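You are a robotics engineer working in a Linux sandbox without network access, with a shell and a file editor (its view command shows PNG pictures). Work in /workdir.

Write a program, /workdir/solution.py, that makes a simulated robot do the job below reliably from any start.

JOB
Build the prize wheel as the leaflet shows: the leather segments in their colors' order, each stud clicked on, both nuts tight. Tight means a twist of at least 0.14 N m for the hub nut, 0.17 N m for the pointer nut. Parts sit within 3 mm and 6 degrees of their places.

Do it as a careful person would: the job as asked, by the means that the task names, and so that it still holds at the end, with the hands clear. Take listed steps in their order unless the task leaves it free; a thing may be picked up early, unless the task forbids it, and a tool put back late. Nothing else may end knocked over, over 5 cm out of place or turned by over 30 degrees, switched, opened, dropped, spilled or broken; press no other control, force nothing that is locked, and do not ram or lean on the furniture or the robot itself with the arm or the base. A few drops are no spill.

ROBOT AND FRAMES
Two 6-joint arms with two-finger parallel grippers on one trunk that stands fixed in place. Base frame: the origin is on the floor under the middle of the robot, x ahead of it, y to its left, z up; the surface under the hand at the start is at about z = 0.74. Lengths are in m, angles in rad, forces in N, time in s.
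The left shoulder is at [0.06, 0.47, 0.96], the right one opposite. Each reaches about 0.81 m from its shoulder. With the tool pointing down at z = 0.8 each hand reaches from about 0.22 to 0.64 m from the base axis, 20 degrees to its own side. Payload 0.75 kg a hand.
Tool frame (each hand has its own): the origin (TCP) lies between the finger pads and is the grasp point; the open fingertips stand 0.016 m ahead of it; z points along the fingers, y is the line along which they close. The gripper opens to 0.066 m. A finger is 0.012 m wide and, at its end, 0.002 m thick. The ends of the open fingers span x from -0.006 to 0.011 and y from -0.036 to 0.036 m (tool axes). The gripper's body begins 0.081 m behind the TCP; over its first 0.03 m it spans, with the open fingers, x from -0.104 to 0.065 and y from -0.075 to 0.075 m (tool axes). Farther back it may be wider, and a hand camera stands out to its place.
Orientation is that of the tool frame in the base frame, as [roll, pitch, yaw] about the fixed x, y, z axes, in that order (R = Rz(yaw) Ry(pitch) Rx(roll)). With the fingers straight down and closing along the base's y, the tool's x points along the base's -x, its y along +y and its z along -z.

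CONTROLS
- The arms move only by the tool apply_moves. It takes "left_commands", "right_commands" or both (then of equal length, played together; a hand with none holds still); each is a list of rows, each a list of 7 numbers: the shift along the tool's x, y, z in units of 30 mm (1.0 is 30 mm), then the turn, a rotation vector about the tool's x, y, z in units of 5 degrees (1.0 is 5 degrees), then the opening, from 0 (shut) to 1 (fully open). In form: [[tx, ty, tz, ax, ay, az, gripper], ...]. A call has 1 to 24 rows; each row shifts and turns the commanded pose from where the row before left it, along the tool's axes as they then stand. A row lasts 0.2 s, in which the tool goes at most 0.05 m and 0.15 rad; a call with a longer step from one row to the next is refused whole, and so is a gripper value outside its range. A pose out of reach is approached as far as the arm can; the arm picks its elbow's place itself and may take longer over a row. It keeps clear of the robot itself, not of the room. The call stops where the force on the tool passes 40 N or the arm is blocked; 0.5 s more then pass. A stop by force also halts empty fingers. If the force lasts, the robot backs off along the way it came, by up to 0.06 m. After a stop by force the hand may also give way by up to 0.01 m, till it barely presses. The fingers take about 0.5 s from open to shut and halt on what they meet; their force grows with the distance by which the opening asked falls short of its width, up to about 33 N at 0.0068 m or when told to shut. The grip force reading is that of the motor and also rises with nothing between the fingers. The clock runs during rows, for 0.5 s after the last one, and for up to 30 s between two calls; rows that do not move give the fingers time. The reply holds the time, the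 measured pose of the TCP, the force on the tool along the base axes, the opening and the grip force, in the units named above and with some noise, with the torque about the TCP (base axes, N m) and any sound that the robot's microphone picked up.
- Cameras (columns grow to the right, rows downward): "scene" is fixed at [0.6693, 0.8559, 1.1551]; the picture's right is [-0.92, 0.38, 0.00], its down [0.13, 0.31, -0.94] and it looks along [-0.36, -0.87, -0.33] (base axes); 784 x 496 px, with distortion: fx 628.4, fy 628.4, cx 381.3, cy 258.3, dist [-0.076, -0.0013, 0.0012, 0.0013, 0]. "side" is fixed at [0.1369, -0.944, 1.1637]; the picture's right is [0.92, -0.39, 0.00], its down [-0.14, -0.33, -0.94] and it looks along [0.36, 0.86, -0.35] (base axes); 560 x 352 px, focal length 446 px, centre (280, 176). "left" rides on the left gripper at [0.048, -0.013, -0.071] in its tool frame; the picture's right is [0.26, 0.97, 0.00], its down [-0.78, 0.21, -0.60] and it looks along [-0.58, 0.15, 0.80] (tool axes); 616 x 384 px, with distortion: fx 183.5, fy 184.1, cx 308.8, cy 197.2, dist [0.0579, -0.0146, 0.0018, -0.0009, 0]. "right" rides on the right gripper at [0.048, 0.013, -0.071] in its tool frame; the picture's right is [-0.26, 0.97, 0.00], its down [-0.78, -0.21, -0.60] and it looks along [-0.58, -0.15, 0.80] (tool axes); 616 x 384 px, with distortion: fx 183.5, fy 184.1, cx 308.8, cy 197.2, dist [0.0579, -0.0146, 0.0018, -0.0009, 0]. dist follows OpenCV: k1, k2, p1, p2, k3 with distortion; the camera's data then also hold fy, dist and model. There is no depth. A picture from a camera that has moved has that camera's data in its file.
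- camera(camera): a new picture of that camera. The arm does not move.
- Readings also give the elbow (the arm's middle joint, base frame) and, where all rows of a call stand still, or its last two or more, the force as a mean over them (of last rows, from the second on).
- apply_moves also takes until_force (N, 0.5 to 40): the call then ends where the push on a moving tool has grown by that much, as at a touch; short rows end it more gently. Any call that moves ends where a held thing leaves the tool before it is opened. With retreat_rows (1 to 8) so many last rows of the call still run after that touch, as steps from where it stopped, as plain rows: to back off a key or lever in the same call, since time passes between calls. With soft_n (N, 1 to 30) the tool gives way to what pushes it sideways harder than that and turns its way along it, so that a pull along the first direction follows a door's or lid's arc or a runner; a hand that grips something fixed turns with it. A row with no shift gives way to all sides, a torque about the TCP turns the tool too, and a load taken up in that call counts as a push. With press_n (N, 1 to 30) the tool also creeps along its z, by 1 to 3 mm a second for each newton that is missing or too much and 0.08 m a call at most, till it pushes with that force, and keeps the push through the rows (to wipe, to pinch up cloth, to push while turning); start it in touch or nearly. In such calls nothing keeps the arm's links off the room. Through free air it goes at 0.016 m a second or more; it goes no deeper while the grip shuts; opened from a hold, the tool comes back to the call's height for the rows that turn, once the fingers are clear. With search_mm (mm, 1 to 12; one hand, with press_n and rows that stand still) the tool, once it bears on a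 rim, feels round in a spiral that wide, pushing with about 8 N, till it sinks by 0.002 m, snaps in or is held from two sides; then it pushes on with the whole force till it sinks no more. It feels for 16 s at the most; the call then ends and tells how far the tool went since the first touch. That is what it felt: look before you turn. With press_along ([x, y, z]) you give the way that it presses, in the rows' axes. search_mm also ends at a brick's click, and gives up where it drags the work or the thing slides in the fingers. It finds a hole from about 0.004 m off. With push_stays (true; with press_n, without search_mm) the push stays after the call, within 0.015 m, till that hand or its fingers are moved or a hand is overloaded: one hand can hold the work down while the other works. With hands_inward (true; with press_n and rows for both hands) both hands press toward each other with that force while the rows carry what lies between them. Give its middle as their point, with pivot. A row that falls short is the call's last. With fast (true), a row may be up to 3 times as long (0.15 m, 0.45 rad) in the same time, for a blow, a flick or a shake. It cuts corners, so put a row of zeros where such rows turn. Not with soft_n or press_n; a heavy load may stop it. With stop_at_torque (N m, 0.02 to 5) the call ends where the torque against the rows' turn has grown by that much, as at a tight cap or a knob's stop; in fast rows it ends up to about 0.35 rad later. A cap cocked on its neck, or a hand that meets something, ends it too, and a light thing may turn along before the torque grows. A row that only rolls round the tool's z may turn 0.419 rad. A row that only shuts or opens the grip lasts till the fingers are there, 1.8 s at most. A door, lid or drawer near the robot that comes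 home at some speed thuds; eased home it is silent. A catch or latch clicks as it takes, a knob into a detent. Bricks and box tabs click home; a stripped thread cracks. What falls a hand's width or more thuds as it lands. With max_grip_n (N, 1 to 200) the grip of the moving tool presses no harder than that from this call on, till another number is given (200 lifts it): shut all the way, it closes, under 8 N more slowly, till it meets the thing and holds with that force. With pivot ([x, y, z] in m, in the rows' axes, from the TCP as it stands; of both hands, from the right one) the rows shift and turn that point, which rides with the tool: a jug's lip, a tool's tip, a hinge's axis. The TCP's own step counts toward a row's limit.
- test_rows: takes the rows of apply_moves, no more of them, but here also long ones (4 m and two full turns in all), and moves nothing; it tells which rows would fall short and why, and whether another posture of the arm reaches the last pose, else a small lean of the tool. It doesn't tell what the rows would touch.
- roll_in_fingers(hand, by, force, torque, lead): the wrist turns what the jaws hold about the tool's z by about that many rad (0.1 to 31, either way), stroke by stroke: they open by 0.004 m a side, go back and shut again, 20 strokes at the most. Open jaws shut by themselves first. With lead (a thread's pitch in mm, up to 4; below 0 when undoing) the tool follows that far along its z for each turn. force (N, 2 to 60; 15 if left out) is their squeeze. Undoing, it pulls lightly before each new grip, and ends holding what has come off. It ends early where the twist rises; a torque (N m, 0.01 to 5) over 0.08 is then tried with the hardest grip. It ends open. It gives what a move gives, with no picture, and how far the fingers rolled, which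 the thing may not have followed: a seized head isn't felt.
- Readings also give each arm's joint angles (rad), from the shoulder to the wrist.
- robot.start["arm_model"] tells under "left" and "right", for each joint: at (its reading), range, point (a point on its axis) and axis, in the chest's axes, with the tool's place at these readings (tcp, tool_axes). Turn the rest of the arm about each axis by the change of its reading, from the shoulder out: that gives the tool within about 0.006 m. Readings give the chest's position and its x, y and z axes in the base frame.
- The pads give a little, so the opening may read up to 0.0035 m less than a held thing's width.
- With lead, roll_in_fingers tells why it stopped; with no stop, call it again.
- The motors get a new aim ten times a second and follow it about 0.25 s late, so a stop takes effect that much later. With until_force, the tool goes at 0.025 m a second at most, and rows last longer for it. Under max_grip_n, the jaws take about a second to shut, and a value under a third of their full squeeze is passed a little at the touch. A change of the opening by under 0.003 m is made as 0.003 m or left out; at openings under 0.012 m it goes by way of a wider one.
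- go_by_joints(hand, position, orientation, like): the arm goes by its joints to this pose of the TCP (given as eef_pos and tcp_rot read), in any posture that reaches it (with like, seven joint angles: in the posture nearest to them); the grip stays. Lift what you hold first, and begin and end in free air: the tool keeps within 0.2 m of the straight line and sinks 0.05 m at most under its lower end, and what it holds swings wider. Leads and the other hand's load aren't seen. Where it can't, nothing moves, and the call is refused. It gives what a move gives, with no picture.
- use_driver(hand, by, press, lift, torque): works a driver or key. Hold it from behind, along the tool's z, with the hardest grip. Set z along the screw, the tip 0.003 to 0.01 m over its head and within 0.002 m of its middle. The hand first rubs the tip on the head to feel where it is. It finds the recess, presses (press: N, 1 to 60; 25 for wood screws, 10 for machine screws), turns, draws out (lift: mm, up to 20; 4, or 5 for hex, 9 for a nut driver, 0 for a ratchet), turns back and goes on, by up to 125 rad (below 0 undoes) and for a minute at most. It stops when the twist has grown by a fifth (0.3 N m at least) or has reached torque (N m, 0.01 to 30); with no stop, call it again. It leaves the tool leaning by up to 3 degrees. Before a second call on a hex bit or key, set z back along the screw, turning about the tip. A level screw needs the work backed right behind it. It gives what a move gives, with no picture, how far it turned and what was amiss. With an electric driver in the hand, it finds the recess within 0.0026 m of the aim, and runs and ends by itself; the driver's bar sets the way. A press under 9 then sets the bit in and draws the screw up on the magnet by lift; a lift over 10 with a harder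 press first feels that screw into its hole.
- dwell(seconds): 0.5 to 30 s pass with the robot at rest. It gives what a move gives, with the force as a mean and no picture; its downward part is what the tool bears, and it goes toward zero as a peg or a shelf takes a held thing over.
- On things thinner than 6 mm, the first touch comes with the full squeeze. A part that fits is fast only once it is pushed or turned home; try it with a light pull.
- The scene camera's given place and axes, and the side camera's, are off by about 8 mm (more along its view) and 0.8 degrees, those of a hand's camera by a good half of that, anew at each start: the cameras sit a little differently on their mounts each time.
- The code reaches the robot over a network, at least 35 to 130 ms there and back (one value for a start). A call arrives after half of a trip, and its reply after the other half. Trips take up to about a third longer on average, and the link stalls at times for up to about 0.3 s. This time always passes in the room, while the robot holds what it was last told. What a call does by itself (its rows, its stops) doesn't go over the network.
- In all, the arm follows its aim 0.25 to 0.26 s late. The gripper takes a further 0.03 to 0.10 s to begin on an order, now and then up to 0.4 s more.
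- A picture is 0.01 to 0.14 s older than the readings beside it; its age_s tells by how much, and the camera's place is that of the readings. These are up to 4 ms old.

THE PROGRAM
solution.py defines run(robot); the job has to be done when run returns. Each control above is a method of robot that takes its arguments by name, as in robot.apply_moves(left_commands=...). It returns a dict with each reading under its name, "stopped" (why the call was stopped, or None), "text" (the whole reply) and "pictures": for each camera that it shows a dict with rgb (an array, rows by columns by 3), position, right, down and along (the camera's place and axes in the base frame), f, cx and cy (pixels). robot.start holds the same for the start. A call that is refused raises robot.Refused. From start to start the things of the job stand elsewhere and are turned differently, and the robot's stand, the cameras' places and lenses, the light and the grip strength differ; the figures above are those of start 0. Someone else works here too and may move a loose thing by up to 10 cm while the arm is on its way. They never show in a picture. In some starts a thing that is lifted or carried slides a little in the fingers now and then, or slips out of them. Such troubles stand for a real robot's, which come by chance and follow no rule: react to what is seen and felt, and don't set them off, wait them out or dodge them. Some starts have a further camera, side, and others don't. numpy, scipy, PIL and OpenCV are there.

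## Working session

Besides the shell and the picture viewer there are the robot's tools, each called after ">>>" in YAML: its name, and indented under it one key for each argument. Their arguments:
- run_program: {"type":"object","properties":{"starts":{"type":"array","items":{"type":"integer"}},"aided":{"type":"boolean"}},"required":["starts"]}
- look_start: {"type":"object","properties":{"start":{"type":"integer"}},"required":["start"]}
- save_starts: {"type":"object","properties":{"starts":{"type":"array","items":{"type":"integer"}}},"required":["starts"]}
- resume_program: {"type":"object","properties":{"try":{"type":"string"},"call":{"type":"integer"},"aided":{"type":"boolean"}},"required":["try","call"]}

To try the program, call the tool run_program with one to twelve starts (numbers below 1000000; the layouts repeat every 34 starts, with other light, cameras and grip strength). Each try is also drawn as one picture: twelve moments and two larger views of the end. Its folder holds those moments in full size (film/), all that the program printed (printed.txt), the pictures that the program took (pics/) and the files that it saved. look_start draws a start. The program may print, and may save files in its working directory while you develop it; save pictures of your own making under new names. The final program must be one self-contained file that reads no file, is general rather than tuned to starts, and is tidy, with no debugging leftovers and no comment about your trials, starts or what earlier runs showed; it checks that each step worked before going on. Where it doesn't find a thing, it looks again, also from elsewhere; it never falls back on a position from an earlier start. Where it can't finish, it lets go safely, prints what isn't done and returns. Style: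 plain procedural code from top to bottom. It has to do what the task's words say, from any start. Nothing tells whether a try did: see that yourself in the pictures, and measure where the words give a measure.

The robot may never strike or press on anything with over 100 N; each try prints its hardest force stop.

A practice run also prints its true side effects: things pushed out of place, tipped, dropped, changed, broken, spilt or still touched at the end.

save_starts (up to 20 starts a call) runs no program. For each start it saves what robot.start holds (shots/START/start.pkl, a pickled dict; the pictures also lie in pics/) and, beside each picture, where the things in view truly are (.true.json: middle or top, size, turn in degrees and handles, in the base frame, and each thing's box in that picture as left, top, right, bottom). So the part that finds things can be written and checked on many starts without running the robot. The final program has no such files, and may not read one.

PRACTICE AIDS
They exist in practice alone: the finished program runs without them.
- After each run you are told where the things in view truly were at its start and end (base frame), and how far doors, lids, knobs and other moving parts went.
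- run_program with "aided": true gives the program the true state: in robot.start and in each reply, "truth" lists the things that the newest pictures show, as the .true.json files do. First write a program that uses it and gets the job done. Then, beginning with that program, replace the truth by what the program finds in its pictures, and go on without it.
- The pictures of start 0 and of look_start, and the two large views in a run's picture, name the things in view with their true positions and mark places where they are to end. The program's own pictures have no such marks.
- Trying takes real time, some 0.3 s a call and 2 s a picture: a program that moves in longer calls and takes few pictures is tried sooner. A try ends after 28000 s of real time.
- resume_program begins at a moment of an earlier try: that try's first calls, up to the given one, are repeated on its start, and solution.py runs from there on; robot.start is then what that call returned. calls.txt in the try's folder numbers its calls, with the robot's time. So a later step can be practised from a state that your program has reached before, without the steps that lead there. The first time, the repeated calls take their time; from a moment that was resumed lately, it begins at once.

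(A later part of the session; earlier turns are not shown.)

>>> run_program:
  starts: [35,70]

```text
start 35: the program ran to its end; ended at 149 s after 93 calls; force stops 0; side effects: none; picture: runs/019_start35/film.png
truly, at the start (base frame, m): wheel plinth middle [0.428, -0.06, 0.8], turned -90.0 degrees; nylon bush middle [0.352, 0.165, 0.76], turned -90.0 degrees; wheel disc middle [0.531, 0.304, 0.769], turned 167.0 degrees; red leather segment middle [0.524, -0.245, 0.759], turned 0.0 degrees; cream leather segment middle [0.328, -0.46, 0.759], turned 176.0 degrees; blue leather segment middle [0.407, -0.217, 0.759], turned 0.0 degrees; yellow leather segment middle [0.567, -0.46, 0.759], turned 30.0 degrees; black leather segment middle [0.567, -0.338, 0.759], turned 97.0 degrees; green leather segment middle [0.294, -0.219, 0.759], turned 143.0 degrees; hub cover middle [0.43, 0.098, 0.761], turned -90.0 degrees; pointer post middle [0.358, 0.098, 0.782], turned -90.0 degrees; pointer arrow middle [0.497, 0.102, 0.757], turned -147.0 degrees; dome stud middle [0.271, 0.333, 0.759], turned 24.0 degrees; dome stud middle [0.25, 0.273, 0.747], turned 90.0 degrees; dome stud middle [0.335, 0.368, 0.747], turned 66.0 degrees; dome stud middle [0.283, -0.078, 0.759], turned -103.0 degrees
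truly, at the end (base frame, m): wheel plinth middle [0.428, -0.06, 0.8], turned -90.0 degrees; nylon bush middle [0.352, 0.165, 0.76], turned -90.0 degrees; wheel disc middle [0.531, 0.304, 0.769], turned 167.0 degrees; red leather segment middle [0.524, -0.245, 0.759], turned 0.0 degrees; cream leather segment middle [0.328, -0.46, 0.759], turned 176.0 degrees; blue leather segment middle [0.407, -0.217, 0.759], turned 0.0 degrees; yellow leather segment middle [0.567, -0.46, 0.759], turned 30.0 degrees; black leather segment middle [0.567, -0.338, 0.759], turned 97.0 degrees; green leather segment middle [0.294, -0.219, 0.759], turned 143.0 degrees; hub cover middle [0.43, 0.098, 0.761], turned -90.0 degrees; pointer post middle [0.358, 0.098, 0.782], turned -90.0 degrees; pointer arrow middle [0.497, 0.102, 0.757], turned -147.0 degrees; dome stud middle [0.271, 0.333, 0.759], turned 24.0 degrees; dome stud middle [0.25, 0.273, 0.747], turned 90.0 degrees; dome stud middle [0.335, 0.368, 0.747], turned 66.0 degrees; dome stud middle [0.283, -0.078, 0.759], turned -103.0 degrees
calls 93 pics 0 real 91

start 70: the program ran to its end; ended at 150 s after 94 calls; force stops 0; side effects: none; picture: runs/019_start70/film.png
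truly, at the start (base frame, m): wheel plinth middle [0.478, 0.04, 0.8], turned -90.0 degrees; nylon bush middle [0.402, 0.265, 0.76], turned -90.0 degrees; wheel disc middle [0.54, 0.35, 0.769], turned -90.0 degrees; red leather segment middle [0.587, -0.159, 0.759], turned 3.0 degrees; cream leather segment middle [0.338, -0.265, 0.759], turned -75.0 degrees; blue leather segment middle [0.481, -0.145, 0.759], turned 0.0 degrees; yellow leather segment middle [0.685, -0.243, 0.747], turned -74.0 degrees; black leather segment middle [0.448, -0.301, 0.759], turned 36.0 degrees; green leather segment middle [0.349, -0.1, 0.759], turned 89.0 degrees; hub cover middle [0.48, 0.186, 0.761], turned -33.0 degrees; pointer post middle [0.389, 0.206, 0.782], turned 66.0 degrees; pointer arrow middle [0.577, 0.198, 0.757], turned -90.0 degrees; dome stud middle [0.317, 0.123, 0.759], turned 46.0 degrees; dome stud middle [0.331, 0.299, 0.759], turned 24.0 degrees; dome stud middle [0.316, 0.023, 0.759], turned -121.0 degrees; dome stud middle [0.326, 0.341, 0.759], turned -66.0 degrees
truly, at the end (base frame, m): wheel plinth middle [0.478, 0.04, 0.8], turned -90.0 degrees; nylon bush middle [0.402, 0.265, 0.76], turned -90.0 degrees; wheel disc middle [0.54, 0.35, 0.769], turned -90.0 degrees; red leather segment middle [0.587, -0.159, 0.759], turned 3.0 degrees; cream leather segment middle [0.338, -0.265, 0.759], turned -75.0 degrees; blue leather segment middle [0.481, -0.145, 0.759], turned 0.0 degrees; yellow leather segment middle [0.685, -0.243, 0.747], turned -74.0 degrees; black leather segment middle [0.448, -0.301, 0.759], turned 36.0 degrees; green leather segment middle [0.349, -0.1, 0.759], turned 89.0 degrees; hub cover middle [0.48, 0.186, 0.761], turned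 -33.0 degrees; pointer post middle [0.389, 0.206, 0.782], turned 66.0 degrees; pointer arrow middle [0.577, 0.198, 0.757], turned -90.0 degrees; dome stud middle [0.317, 0.123, 0.759], turned 46.0 degrees; dome stud middle [0.331, 0.299, 0.759], turned 24.0 degrees; dome stud middle [0.316, 0.023, 0.759], turned -121.0 degrees; dome stud middle [0.326, 0.341, 0.759], turned -66.0 degrees
calls 94 pics 0 real 97
```

```bash
cd /workdir && cat runs/019_start35/log.txt | cut -c1-300; python3 t9.py | sed 's/\. / /g; s/\.\]/]/g; s/  */ /g'
```

```text
[3 6] left [-1.293  6.271  0.434  1.37   2.712 -1.694]
[4 7] right [ 0.334  5.087  1.638 -0.449  1.305  2.456]
[93 149] END 0 pics 91 s real
35 l tau [33 28 0] q5 1.19 play [6 7 7 2 4 4] centre [ 1 13 11 -3 -2 1]
35 l tau [55 30 -0] q5 1.62 play [ 5 14 10 3 4 5] centre [ 2 21 16 -5 -3 -3]
35 l tau [41 32 4] q5 0.72 play [ 6 10 8 5 1 6] centre [-1 12 13 1 1 -7]
35 l tau [58 35 5] q5 0.99 play [ 5 15 7 2 2 4] centre [ 2 20 15 -1 -1 -4]
35 l tau [63 37 7] q5 0.69 play [ 3 16 10 3 6 3] centre [ 2 18 25 -1 -1 -3]

35 r tau [33 28 0] q5 1.19 play [3 9 7 4 1 3] centre [ 2 11 9 -2 2 3]
35 r tau [55 30 -0] q5 1.62 play [ 3 17 7 3 5 5] centre [-0 21 17 0 -3 1]
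35 r tau [41 32 4] q5 0.72 play [ 4 10 7 3 1 4] centre [ 1 15 10 2 3 1]
35 r tau [58 35 5] q5 0.99 play [ 2 14 6 4 -1 4] centre [ 1 22 14 -3 2 2]
35 r tau [63 37 7] q5 0.69 play [ 2 16 9 3 2 5] centre [-0 23 12 0 4 0]

70 l tau [33 28 0] q5 1.19 play [6 8 7 2 3 4] centre [ 0 14 8 -0 -0 4]
70 l tau [55 30 -0] q5 1.62 play [ 4 17 8 3 3 3] centre [ 1 23 10 -2 -1 -3]
70 l tau [41 32 4] q5 0.72 play [ 6 12 9 0 2 3] centre [-1 17 9 0 2 -1]
70 l tau [58 35 5] q5 0.99 play [ 6 16 7 4 5 5] centre [-1 26 8 0 2 1]
70 l tau [63 37 7] q5 0.69 play [ 4 14 9 5 4 2] centre [ 1 32 2 -2 8 2]

70 r tau [33 28 -0] q5 1.19 play [ 3 10 8 3 2 6] centre [-1 13 8 -1 2 1]
70 r tau [55 30 -0] q5 1.62 play [ 4 14 8 3 -0 7] centre [ 0 28 0 -2 4 3]
70 r tau [41 32 4] q5 0.72 play [ 4 11 8 2 2 7] centre [ 0 17 8 -4 2 2]
70 r tau [58 35 5] q5 0.99 play [ 3 15 4 2 4 6] centre [-1 23 14 -3 -1 0]
70 r tau [63 37 7] q5 0.69 play [ 2 20 6 4 3 2] centre [-0 27 9 -2 5 -1]
```

```bash
cd /workdir; ls; wc -l src/*.py; cat build.sh hooks.py
```

```text
an1.py
ba.py
ba1.pkl
ba_35.pkl
ba_45.pkl
ba_51.pkl
ba_52.pkl
ba_54.pkl
ba_55.pkl
ba_57.pkl
ba_64.pkl
build.sh
camutil.py
colours.pkl
colours.py
colours2.py
colours3.py
dev.py
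exp.py
exp1.py
exp_stud.py
fing.py
fingviews.pkl
fit2.py
fitfinger.py
fitfinger2.py
geo.py
hooks.py
lib0.py
mos.py
pics
reg.py
reg2.py
runs
shots
showtruth.py
solution.py
src
start0
t1.py
t2.py
t3.py
t4.py
t5.py
t6.py
t7.py
t8.py
t9.py
v
  197 src/a_geometry.py
  151 src/b_arms.py
  153 src/c_edges.py
  179 src/d_search.py
   86 src/e_survey.py
  178 src/f_motion.py
  113 src/g_plan.py
  129 src/h_handling.py
 1186 total
#!/bin/sh
cd /workdir; cat src/*.py hooks.py ${1:-exp.py} > solution.py; python3 -c "import ast;ast.parse(open('solution.py').read())"


# ================= development hooks
import os, sys, pickle, types, time as _time, traceback
np.set_printoptions(precision=3, suppress=True, linewidth=200)
cv2.setNumThreads(1)
_m = types.ModuleType('rec'); _m.Record = Record; Record.__module__ = 'rec'; sys.modules['rec'] = _m
D = Record(calls=0, pics=0, truth={}, t=0.0, t0=_time.time(), f=None)
def log(*a):
    D.f.write('[%d %.0f] ' % (D.calls, D.t) + ' '.join(str(x) for x in a) + '\n'); D.f.flush()
class _P(pickle.Pickler):
    def persistent_id(self, o):
        if isinstance(o, Proxy): return 'robot'
        if isinstance(o, Record) and hasattr(o, 'hulls'):
            return next((k for k, s in SHAPES.items() if s is o), None)
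        if isinstance(o, dict) and 'text' in o and 'stopped' in o: return 'none'
class _U(pickle.Unpickler):
    def persistent_load(self, k): return D.robot if k == 'robot' else SHAPES.get(k)
def save_state(name, extra=None):
    with open(name, 'wb') as f: _P(f).dump((vars(world), extra, D.calls))
def load_state(name):
    w, extra, D.base = _U(open(name, 'rb')).load(); vars(world).clear(); vars(world).update(w); return extra
class Proxy:
    def __init__(self, r): self.r = r; self.start = r.start; self.Refused = r.Refused
    def __getattr__(self, n):
        def f(**k):
            r = getattr(self.r, n)(**k); D.calls += 1; D.t = r.get('time', D.t)
            if r.get('truth'): D.truth = r['truth']
            if n == 'camera': D.picture = r['pictures'][k['camera']]
            elif n != 'test_rows':
                odd = [l for l in r['text'].split('\n') if not l.startswith(('time', 'left_', 'right_', 'chest', 'left joints', 'right joints'))]
                if odd or r['stopped']: log('   REPLY', n, {a: b for a, b in k.items() if 'commands' not in a and a != 'press_along'}, odd)
            return r
        return f
_snap = snap
def snap(hand):
    v = _snap(hand); D.pics += 1
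    save_state('snap%03d.pkl' % D.pics, (hand.name, D.picture, D.truth)); return v
_drive = drive; D.drives = []
def drive(hand, path, touching=False, **o):
    before = hand.command.copy(), hand.joints.copy(); ok = _drive(hand, path, touching, **o)
    D.drives.append((D.calls, hand.name, touching, hand.held and hand.held.kind, before, np.array(path), hand.joints.copy(), hand.slack.copy())); return ok
def force(hand): return np.array(hand.reply[hand.name + '_ft_force'])
def mmdeg(g): return (g * np.r_[[1e3] * 3, [1 / DEG] * 3]).round(1)
def mark(name):
    save_state('st_%s.pkl' % name); log('STATE', name, 'call', D.calls)
def truth_line(names=None):
    out = []
    for t in D.truth:
        w = t['name'].split(); n = w[0] if 'segment' in w else w[-1]
        if names is None or n in names: out.append('%s %s y%d t%d z%s' % (n, t['centre'], t['yaw'], t['tilt'], t['foot_top_z'][0]))
    return '; '.join(out)
_run = globals().get('run')
def run(robot):
    D.robot = Proxy(robot); D.f = open('log.txt', 'w')
    try:
        experiment(D.robot)
    except Exception:
        log(traceback.format_exc()); print(traceback.format_exc()[-120:])
    pickle.dump(D.drives, open('drives.pkl', 'wb')); save_state('st_end.pkl')
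    log('END', D.pics, 'pics', '%.0f s real' % (_time.time() - D.t0)); print('calls', D.calls, 'pics', D.pics, 'real %.0f' % (_time.time() - D.t0))
```

```bash
cd /workdir; cat src/a_geometry.py src/b_arms.py
```

```text
"""Builds the prize wheel with two arms, guided by the two hand cameras.

A Kalman filter holds the places of all parts together with the errors of both arms. Every picture
refines it by fitting the parts' edges. Lengths are in metres, except that shapes are written in mm.
"""
import itertools

import cv2
import numpy as np
from scipy.spatial import ConvexHull
from scipy.spatial.transform import Rotation

MM = 0.001
DEG = np.pi / 180
X, Y, Z = np.eye(3)


class Record:
    """Named values."""

    def __init__(self, **values):
        self.__dict__.update(values)


class Trouble(Exception):
    """A step did not work out."""


# ---------------------------------------------------------------- poses (4 x 4 matrices)

def pose(position=(0, 0, 0), rotation=np.eye(3)):
    result = np.eye(4)
    result[:3, :3], result[:3, 3] = rotation, position
    return result


def spin(vector):
    return cv2.Rodrigues(np.asarray(vector, float))[0]


def spin_vector(rotation):
    return Rotation.from_matrix(rotation).as_rotvec()


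def inverse(frame):
    return pose(-frame[:3, 3] @ frame[:3, :3], frame[:3, :3].T)


def carry(frame, points):
    return np.asarray(points) @ frame[:3, :3].T + frame[:3, 3]


def nudge(frame, step):
    """The frame shifted and turned by six numbers in its own axes."""
    return frame @ pose(step[:3], spin(step[3:]))


def gap(start, end):
    """The six numbers that nudge one frame onto another."""
    between = inverse(start) @ end
    return np.r_[between[:3, 3], spin_vector(between[:3, :3])]


def adjoint(frame):
    """Maps a small nudge of a frame to the same motion in the axes the frame is given in."""
    result = np.kron(np.eye(2), frame[:3, :3])
    result[:3, 3:] = np.cross(frame[:3, 3], frame[:3, :3].T).T
    return result


def raised(frame, height):
    return pose(height * Z) @ frame


def heading(vector):
    return np.arctan2(vector[1], vector[0])


def wrap(angle, period=2 * np.pi):
    return (angle + period / 2) % period - period / 2


def lean(frame):
    """The angle between a frame's z and the vertical."""
    return np.arccos(np.clip(frame[2, 2], -1, 1))


def norm(vector):
    return np.linalg.norm(vector, axis=-1)


# ---------------------------------------------------------------- shapes (mm)

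def circle(radius, corners=24, x=0.0):
    angles = np.arange(corners) * 2 * np.pi / corners
    return np.c_[x + radius * np.cos(angles), radius * np.sin(angles)]


def mirrored(half):
    return np.array(list(half) + [(x, -y) for x, y in reversed(half)], float)


def square(half, x=0.0):
    return mirrored([(x + half, half), (x - half, half)])


def rounded(outline, radius):
    points = []
    for before, corner, after in zip(np.roll(outline, 1, 0), outline, np.roll(outline, -1, 0)):
        first = heading(corner - before)
        bend = wrap(heading(after - corner) - first)
        centre = corner + spin(first * Z)[:2, :2] @ [-radius * np.tan(bend / 2), radius]
        points += [centre + radius * np.array([np.sin(a), -np.cos(a)]) for a in first + np.linspace(0, bend, 6)]
    return np.array(points)


def level(outline, height):
    return np.c_[outline, np.full(len(outline), height)]


def prism(outline, bottom, top):
    return np.vstack([level(outline, bottom), level(outline, top)])


def lathed(profile, corners=24):
    return np.vstack([level(circle(radius, corners), height) for radius, height in profile])


def solid(pieces, holes=(), width=0.0, symmetry=0):
    """A shape made of convex pieces, with the rims of its holes as further edges.

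    width is the width at which it is gripped, symmetry the number of like turns (0 if round).
    """
    hulls, ends, normals, sharp = [], [], [], []
    for points in pieces:
        points = np.asarray(points, float) * MM
        hull = ConvexHull(points)
        middle = (points.min(0) + points.max(0)) / 2
        hulls.append(Record(points=points[hull.vertices], planes=np.unique(hull.equations.round(7), axis=0),
                            middle=middle, radius=norm(points - middle).max()))
        for face, neighbours in enumerate(hull.neighbors):
            for corner, other in enumerate(neighbours):
                pair = hull.equations[[face, other], :3]
                if other > face and pair[0] @ pair[1] < 0.99999:
                    ends.append(points[np.delete(hull.simplices[face], corner)])
                    normals.append(pair)
                    sharp.append(pair[0] @ pair[1] < 0.6)
    for rim in holes:
        for edge in zip(rim * MM, np.roll(rim, 1, 0) * MM):
            ends.append(edge)
            normals.append([Z if rim[0, 2] > 0 else -Z] * 2)
            sharp.append(True)
    points = np.vstack([hull.points for hull in hulls])
    middle = (points.min(0) + points.max(0)) / 2
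    return Record(hulls=hulls, ends=np.array(ends), normals=np.array(normals), sharp=np.array(sharp), points=points,
                  middle=middle, radius=norm(points - middle).max(), height=points[:, 2].max(),
                  width=width * MM, symmetry=symmetry)


def bored(outline, height, hole, width, symmetry):
    return solid([prism(outline, 0, height)], [level(hole, height), level(hole, 0)], width, symmetry)


TABLE, MAT = 0.740, 0.752
MAT_SIZE = np.array([0.33, 0.84])
PIN_CIRCLE, POINTER_PIN = 66.3 * MM, 125.4 * MM
SEGMENT_ARC = [(91 * np.cos(a) - 66.3, 91 * np.sin(a)) for a in np.linspace(2, 28.1, 7) * DEG]
SHAPES = {
    'mat': solid([prism(mirrored([(165, 420), (-165, 420)]), 0, 12)], symmetry=2),
    'plinth': solid([prism(rounded(mirrored([(150, 25), (59.6, 95), (-95, 95)]), 19.7), 0, 19),
                     prism(circle(4.8, 12), 19, 79.2), prism(circle(2.1, 8), 79.2, 85.2),
                     prism(square(3.65, 125.4), 19, 87.3), prism(circle(2.1, 8, 125.4), 87.3, 96)], symmetry=1),
    'bush': bored(circle(19, 36), 16, circle(5.2), 38, 0),
    'disc': solid([prism(circle(93, 72), 0, 7.5), prism(circle(12.7), 7.5, 34)]
                  + [prism(circle(2.85, 10, 66.3), 7.5, 30) @ spin(k * 60 * DEG * Z) for k in range(6)]
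                  + [prism(mirrored([(89.2, 1), (42.6, 1)]), 7.5, 11.8) @ spin((k * 60 + 30) * DEG * Z)
                     for k in range(6)], [level(circle(5.3), 34)], 26, 6),
    'segment': bored(mirrored(SEGMENT_ARC + [(-31.3, 16.8)]), 14, circle(3.1, 16), 56, 1),
    'stud': solid([lathed([(7.5, 0), (7.5, 10), (6.9, 12.3), (5.3, 14.2), (2.9, 15.5), (0.5, 16)], 20)],
                  [level(circle(3.1, 12), 0)], 15),
    'cover': bored(circle(26, 36), 18, circle(5.5), 52, 0),
    'hub nut': solid([lathed([(8, 0), (8, 7)], 16), lathed([(15, 7), (15, 18), (11, 22), (4, 24)])], width=30),
    'post': bored(square(11), 60, square(4), 22, 4),
    'arrow': bored(mirrored([(58.7, 0.3), (29.7, 12), (-11.3, 11.55)]), 10, square(4), 23.5, 1),
    'pointer nut': solid([lathed([(7, 0), (7, 7)], 16), lathed([(12, 7), (12, 17)])], [level(circle(3), 17)], 24),
}


# One finger in the tool's axes, with y counted outward from its pad.
BLADE = np.array([(-1.2, 0.1, 16), (8.9, 0.1, 16), (-1.2, 2.1, 16), (8.9, 2.1, 16),
                  (-27.1, 7.2, -57), (12, 7.2, -57), (-27.1, 11.8, -57), (25, 28.7, -57)])
KNUCKLE = np.array([(x + 17.5, y, z - 49.7) for x, z in circle(10.5, 10) for y in (7, 27)])
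FINGER_ROOT = np.array([(x, y, z) for x, z in ((-28, -57), (24, -57), (-32, -81), (36, -81)) for y in (7, 28)])
CUBE = np.array(list(itertools.product((-1, 1), repeat=3)))
FINGER = solid([(piece[:, None] + 0.9 * CUBE).reshape(-1, 3) for piece in (BLADE, KNUCKLE, FINGER_ROOT)])
BODY = np.array([(x, y, z) for x in (-104, 65) for y in (-75, 75) for z in (-81, -130)])
GRIPPER_CORNERS = np.vstack([BODY, [(x, y, 16) for x in (-2, 9) for y in (-36, 36)]]) * MM


# ---------------------------------------------------------------- the arms' kinematics

SIDES = {'left': -1, 'right': 1}
LINKS = np.array([np.hypot(0.0595, 0.3), 0.3, 0.1997])
KINK = np.arctan2(0.0595, 0.3)
JOINT_RANGE = np.array([[-1.5, -1.7, 0.75, -1.4, 0.25, -2.85], [1.9, 1.15, 2.9, 1.4, 2.05, 2.85]])


def chain(side, joints, links=LINKS):
    """The tool's pose from the shoulder, and the motions that its joints and link lengths cause."""
    frame, motions, stretches = np.eye(4), [], []
    for axis, angle, link in ((side * Z, joints[0], None), (Y, joints[1] + KINK, 0), (Y, joints[2] - KINK, 1),
                              (side * Z, joints[3], None), (Y, joints[4], None), (side * Z, joints[5], 2)):
        motions.append(adjoint(frame)[:, 3:] @ axis)
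        frame = frame @ pose(rotation=spin(axis * angle))
        if link is not None:
            stretches.append(np.r_[frame[:3, 2], 0, 0, 0])
            frame = frame @ pose(links[link] * Z)
    return frame, np.array(motions + stretches).T


def joints_for(side, tool, links=LINKS):
    """The joint angles that put the tool at a pose from the shoulder, with the elbow up."""
    wrist = tool[:3, 3] - links[2] * tool[:3, 2]
    bend = np.arccos(np.clip((wrist @ wrist - links[:2] @ links[:2]) / (2 * links[0] * links[1]), -1, 1))
    upper = np.arctan2(norm(wrist[:2]), wrist[2]) - heading(links[:2] @ [[1, 0], [np.cos(bend), np.sin(bend)]])
    rest = (spin(heading(wrist) * Z) @ spin((upper + bend) * Y)).T @ tool[:3, :3]
    return np.array([side * heading(wrist), upper - KINK, bend + KINK, side * heading(rest[:2, 2]),
                     np.arccos(np.clip(rest[2, 2], -1, 1)), side * np.arctan2(rest[2, 1], -rest[2, 0])])


def tool_axes(yaw, tilt=0.0, toward=None):
    """The tool pointing down with its camera looking along yaw, its tip then swung toward a heading."""
    toward = yaw if toward is None else toward
    return spin(tilt * np.array([np.sin(toward), -np.cos(toward), 0])) @ spin(yaw * Z) @ np.diag([-1.0, 1, -1])


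# ---------------------------------------------------------------- the estimate of arms and things

WOBBLE = np.r_[[0.4 * MM] * 3, [0.0025] * 3]
world = Record()


def tool_reading(reply, name):
    return pose(reply[name + '_eef_pos'], Rotation.from_euler('xyz', reply[name + '_tcp_rot']).as_matrix())


def camera_reading(picture):
    axes = Rotation.from_matrix(np.c_[picture['right'], picture['down'], picture['along']])
    return pose(picture['position'], axes.as_matrix())


def begin_estimate(start):
    world.nodes, world.things, world.hands = [], {}, {}
    world.covariance = np.zeros((0, 0))
    for name, side in SIDES.items():
        shoulder = pose([0.06, -0.47 * side, 0.96])
        base = add_node(None, shoulder, np.r_[4 * MM, 3 * MM, 3 * MM, 0.005, 0.005, 0.003])
        hand = add_node(base, np.eye(4), np.r_[[0.012] * 3, [0.04] * 3, [3 * MM] * 3])
        hand.name, hand.side, hand.shoulder, hand.errors, hand.held = name, side, shoulder, np.zeros(9), None
        hand.wobble = add_node(hand, np.eye(4), WOBBLE)
        hand.mount = inverse(tool_reading(start, name)) @ camera_reading(start['pictures'][name])
        hand.camera = add_node(hand.wobble, hand.mount, np.r_[[4 * MM] * 3, [0.008] * 3])
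        hand.opening, hand.mat_tone = start[name + '_grip_width'], np.array([4.95, -0.04, -0.08])
        set_joints(hand, joints_for(side, inverse(shoulder) @ tool_reading(start, name)))
        world.hands[name] = hand


def add_node(parent, local, doubt):
    """A frame that rides on its parent, with its own errors in the filter."""
    size = len(world.covariance)
    node = Record(parent=parent, local=local, slot=slice(size, size + len(doubt)), errors=None)
    world.covariance = np.pad(world.covariance, (0, len(doubt)))
    world.nodes.append(node)
    forget(node, doubt)
    return node


def forget(node, doubt):
    world.covariance[node.slot] = world.covariance[:, node.slot] = 0
    loosen(node, doubt)


def loosen(node, doubt):
    world.covariance[node.slot, node.slot] += np.diag(np.square(doubt))


def place(node):
    return np.eye(4) if node is None else place(node.parent) @ node.local


def sway(node):
    """How the filter's errors move a node, in base axes."""
    if node is None:
        return np.zeros((6, len(world.covariance)))
    result = sway(node.parent)
    if node.errors is None:
        result[:, node.slot] = adjoint(place(node))
    else:
        result[:, node.slot] = adjoint(place(node.parent)) @ node.motions
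    return result


def relative_sway(node, other):
    """How the filter's errors nudge a node as seen from another."""
    return adjoint(inverse(place(node))) @ (sway(node) - sway(other))


def pose_arm(hand):
    hand.local, hand.motions = chain(hand.side, hand.joints + hand.errors[:6], LINKS + hand.errors[6:])


def set_joints(hand, joints):
    hand.joints = joints
    hand.wobble.local = np.eye(4)
    forget(hand.wobble, WOBBLE)
    pose_arm(hand)


def correct(rows, misses):
    """The filter's update from measurements that are scaled to a noise of one."""
    spread = world.covariance @ rows.T
    gain = np.linalg.solve(rows @ spread + np.eye(len(rows)), spread.T).T
    world.covariance -= gain @ spread.T
    world.covariance = (world.covariance + world.covariance.T) / 2
    change = gain @ misses
    for node in world.nodes:
        if node.errors is None:
            node.local = nudge(node.local, change[node.slot])
        else:
            node.errors += change[node.slot]
            pose_arm(node)


def hang(node, parent):
    """From now on the node rides on another parent."""
    change = np.eye(len(world.covariance))
    change[node.slot] = relative_sway(node, parent)
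    world.covariance = change @ world.covariance @ change.T
    node.local, node.parent = inverse(place(parent)) @ place(node), parent


def put_thing(name, kind, frame, covariance):
    """Enters a thing into the estimate, or starts anew with it."""
    thing = world.things.setdefault(name, world.things.get(name) or add_node(None, frame, np.zeros(6)))
    thing.name, thing.kind, thing.shape, thing.parent, thing.local = name, kind, SHAPES[kind], None, frame
    forget(thing, np.zeros(6))
    world.covariance[thing.slot, thing.slot] = covariance
    return thing
```

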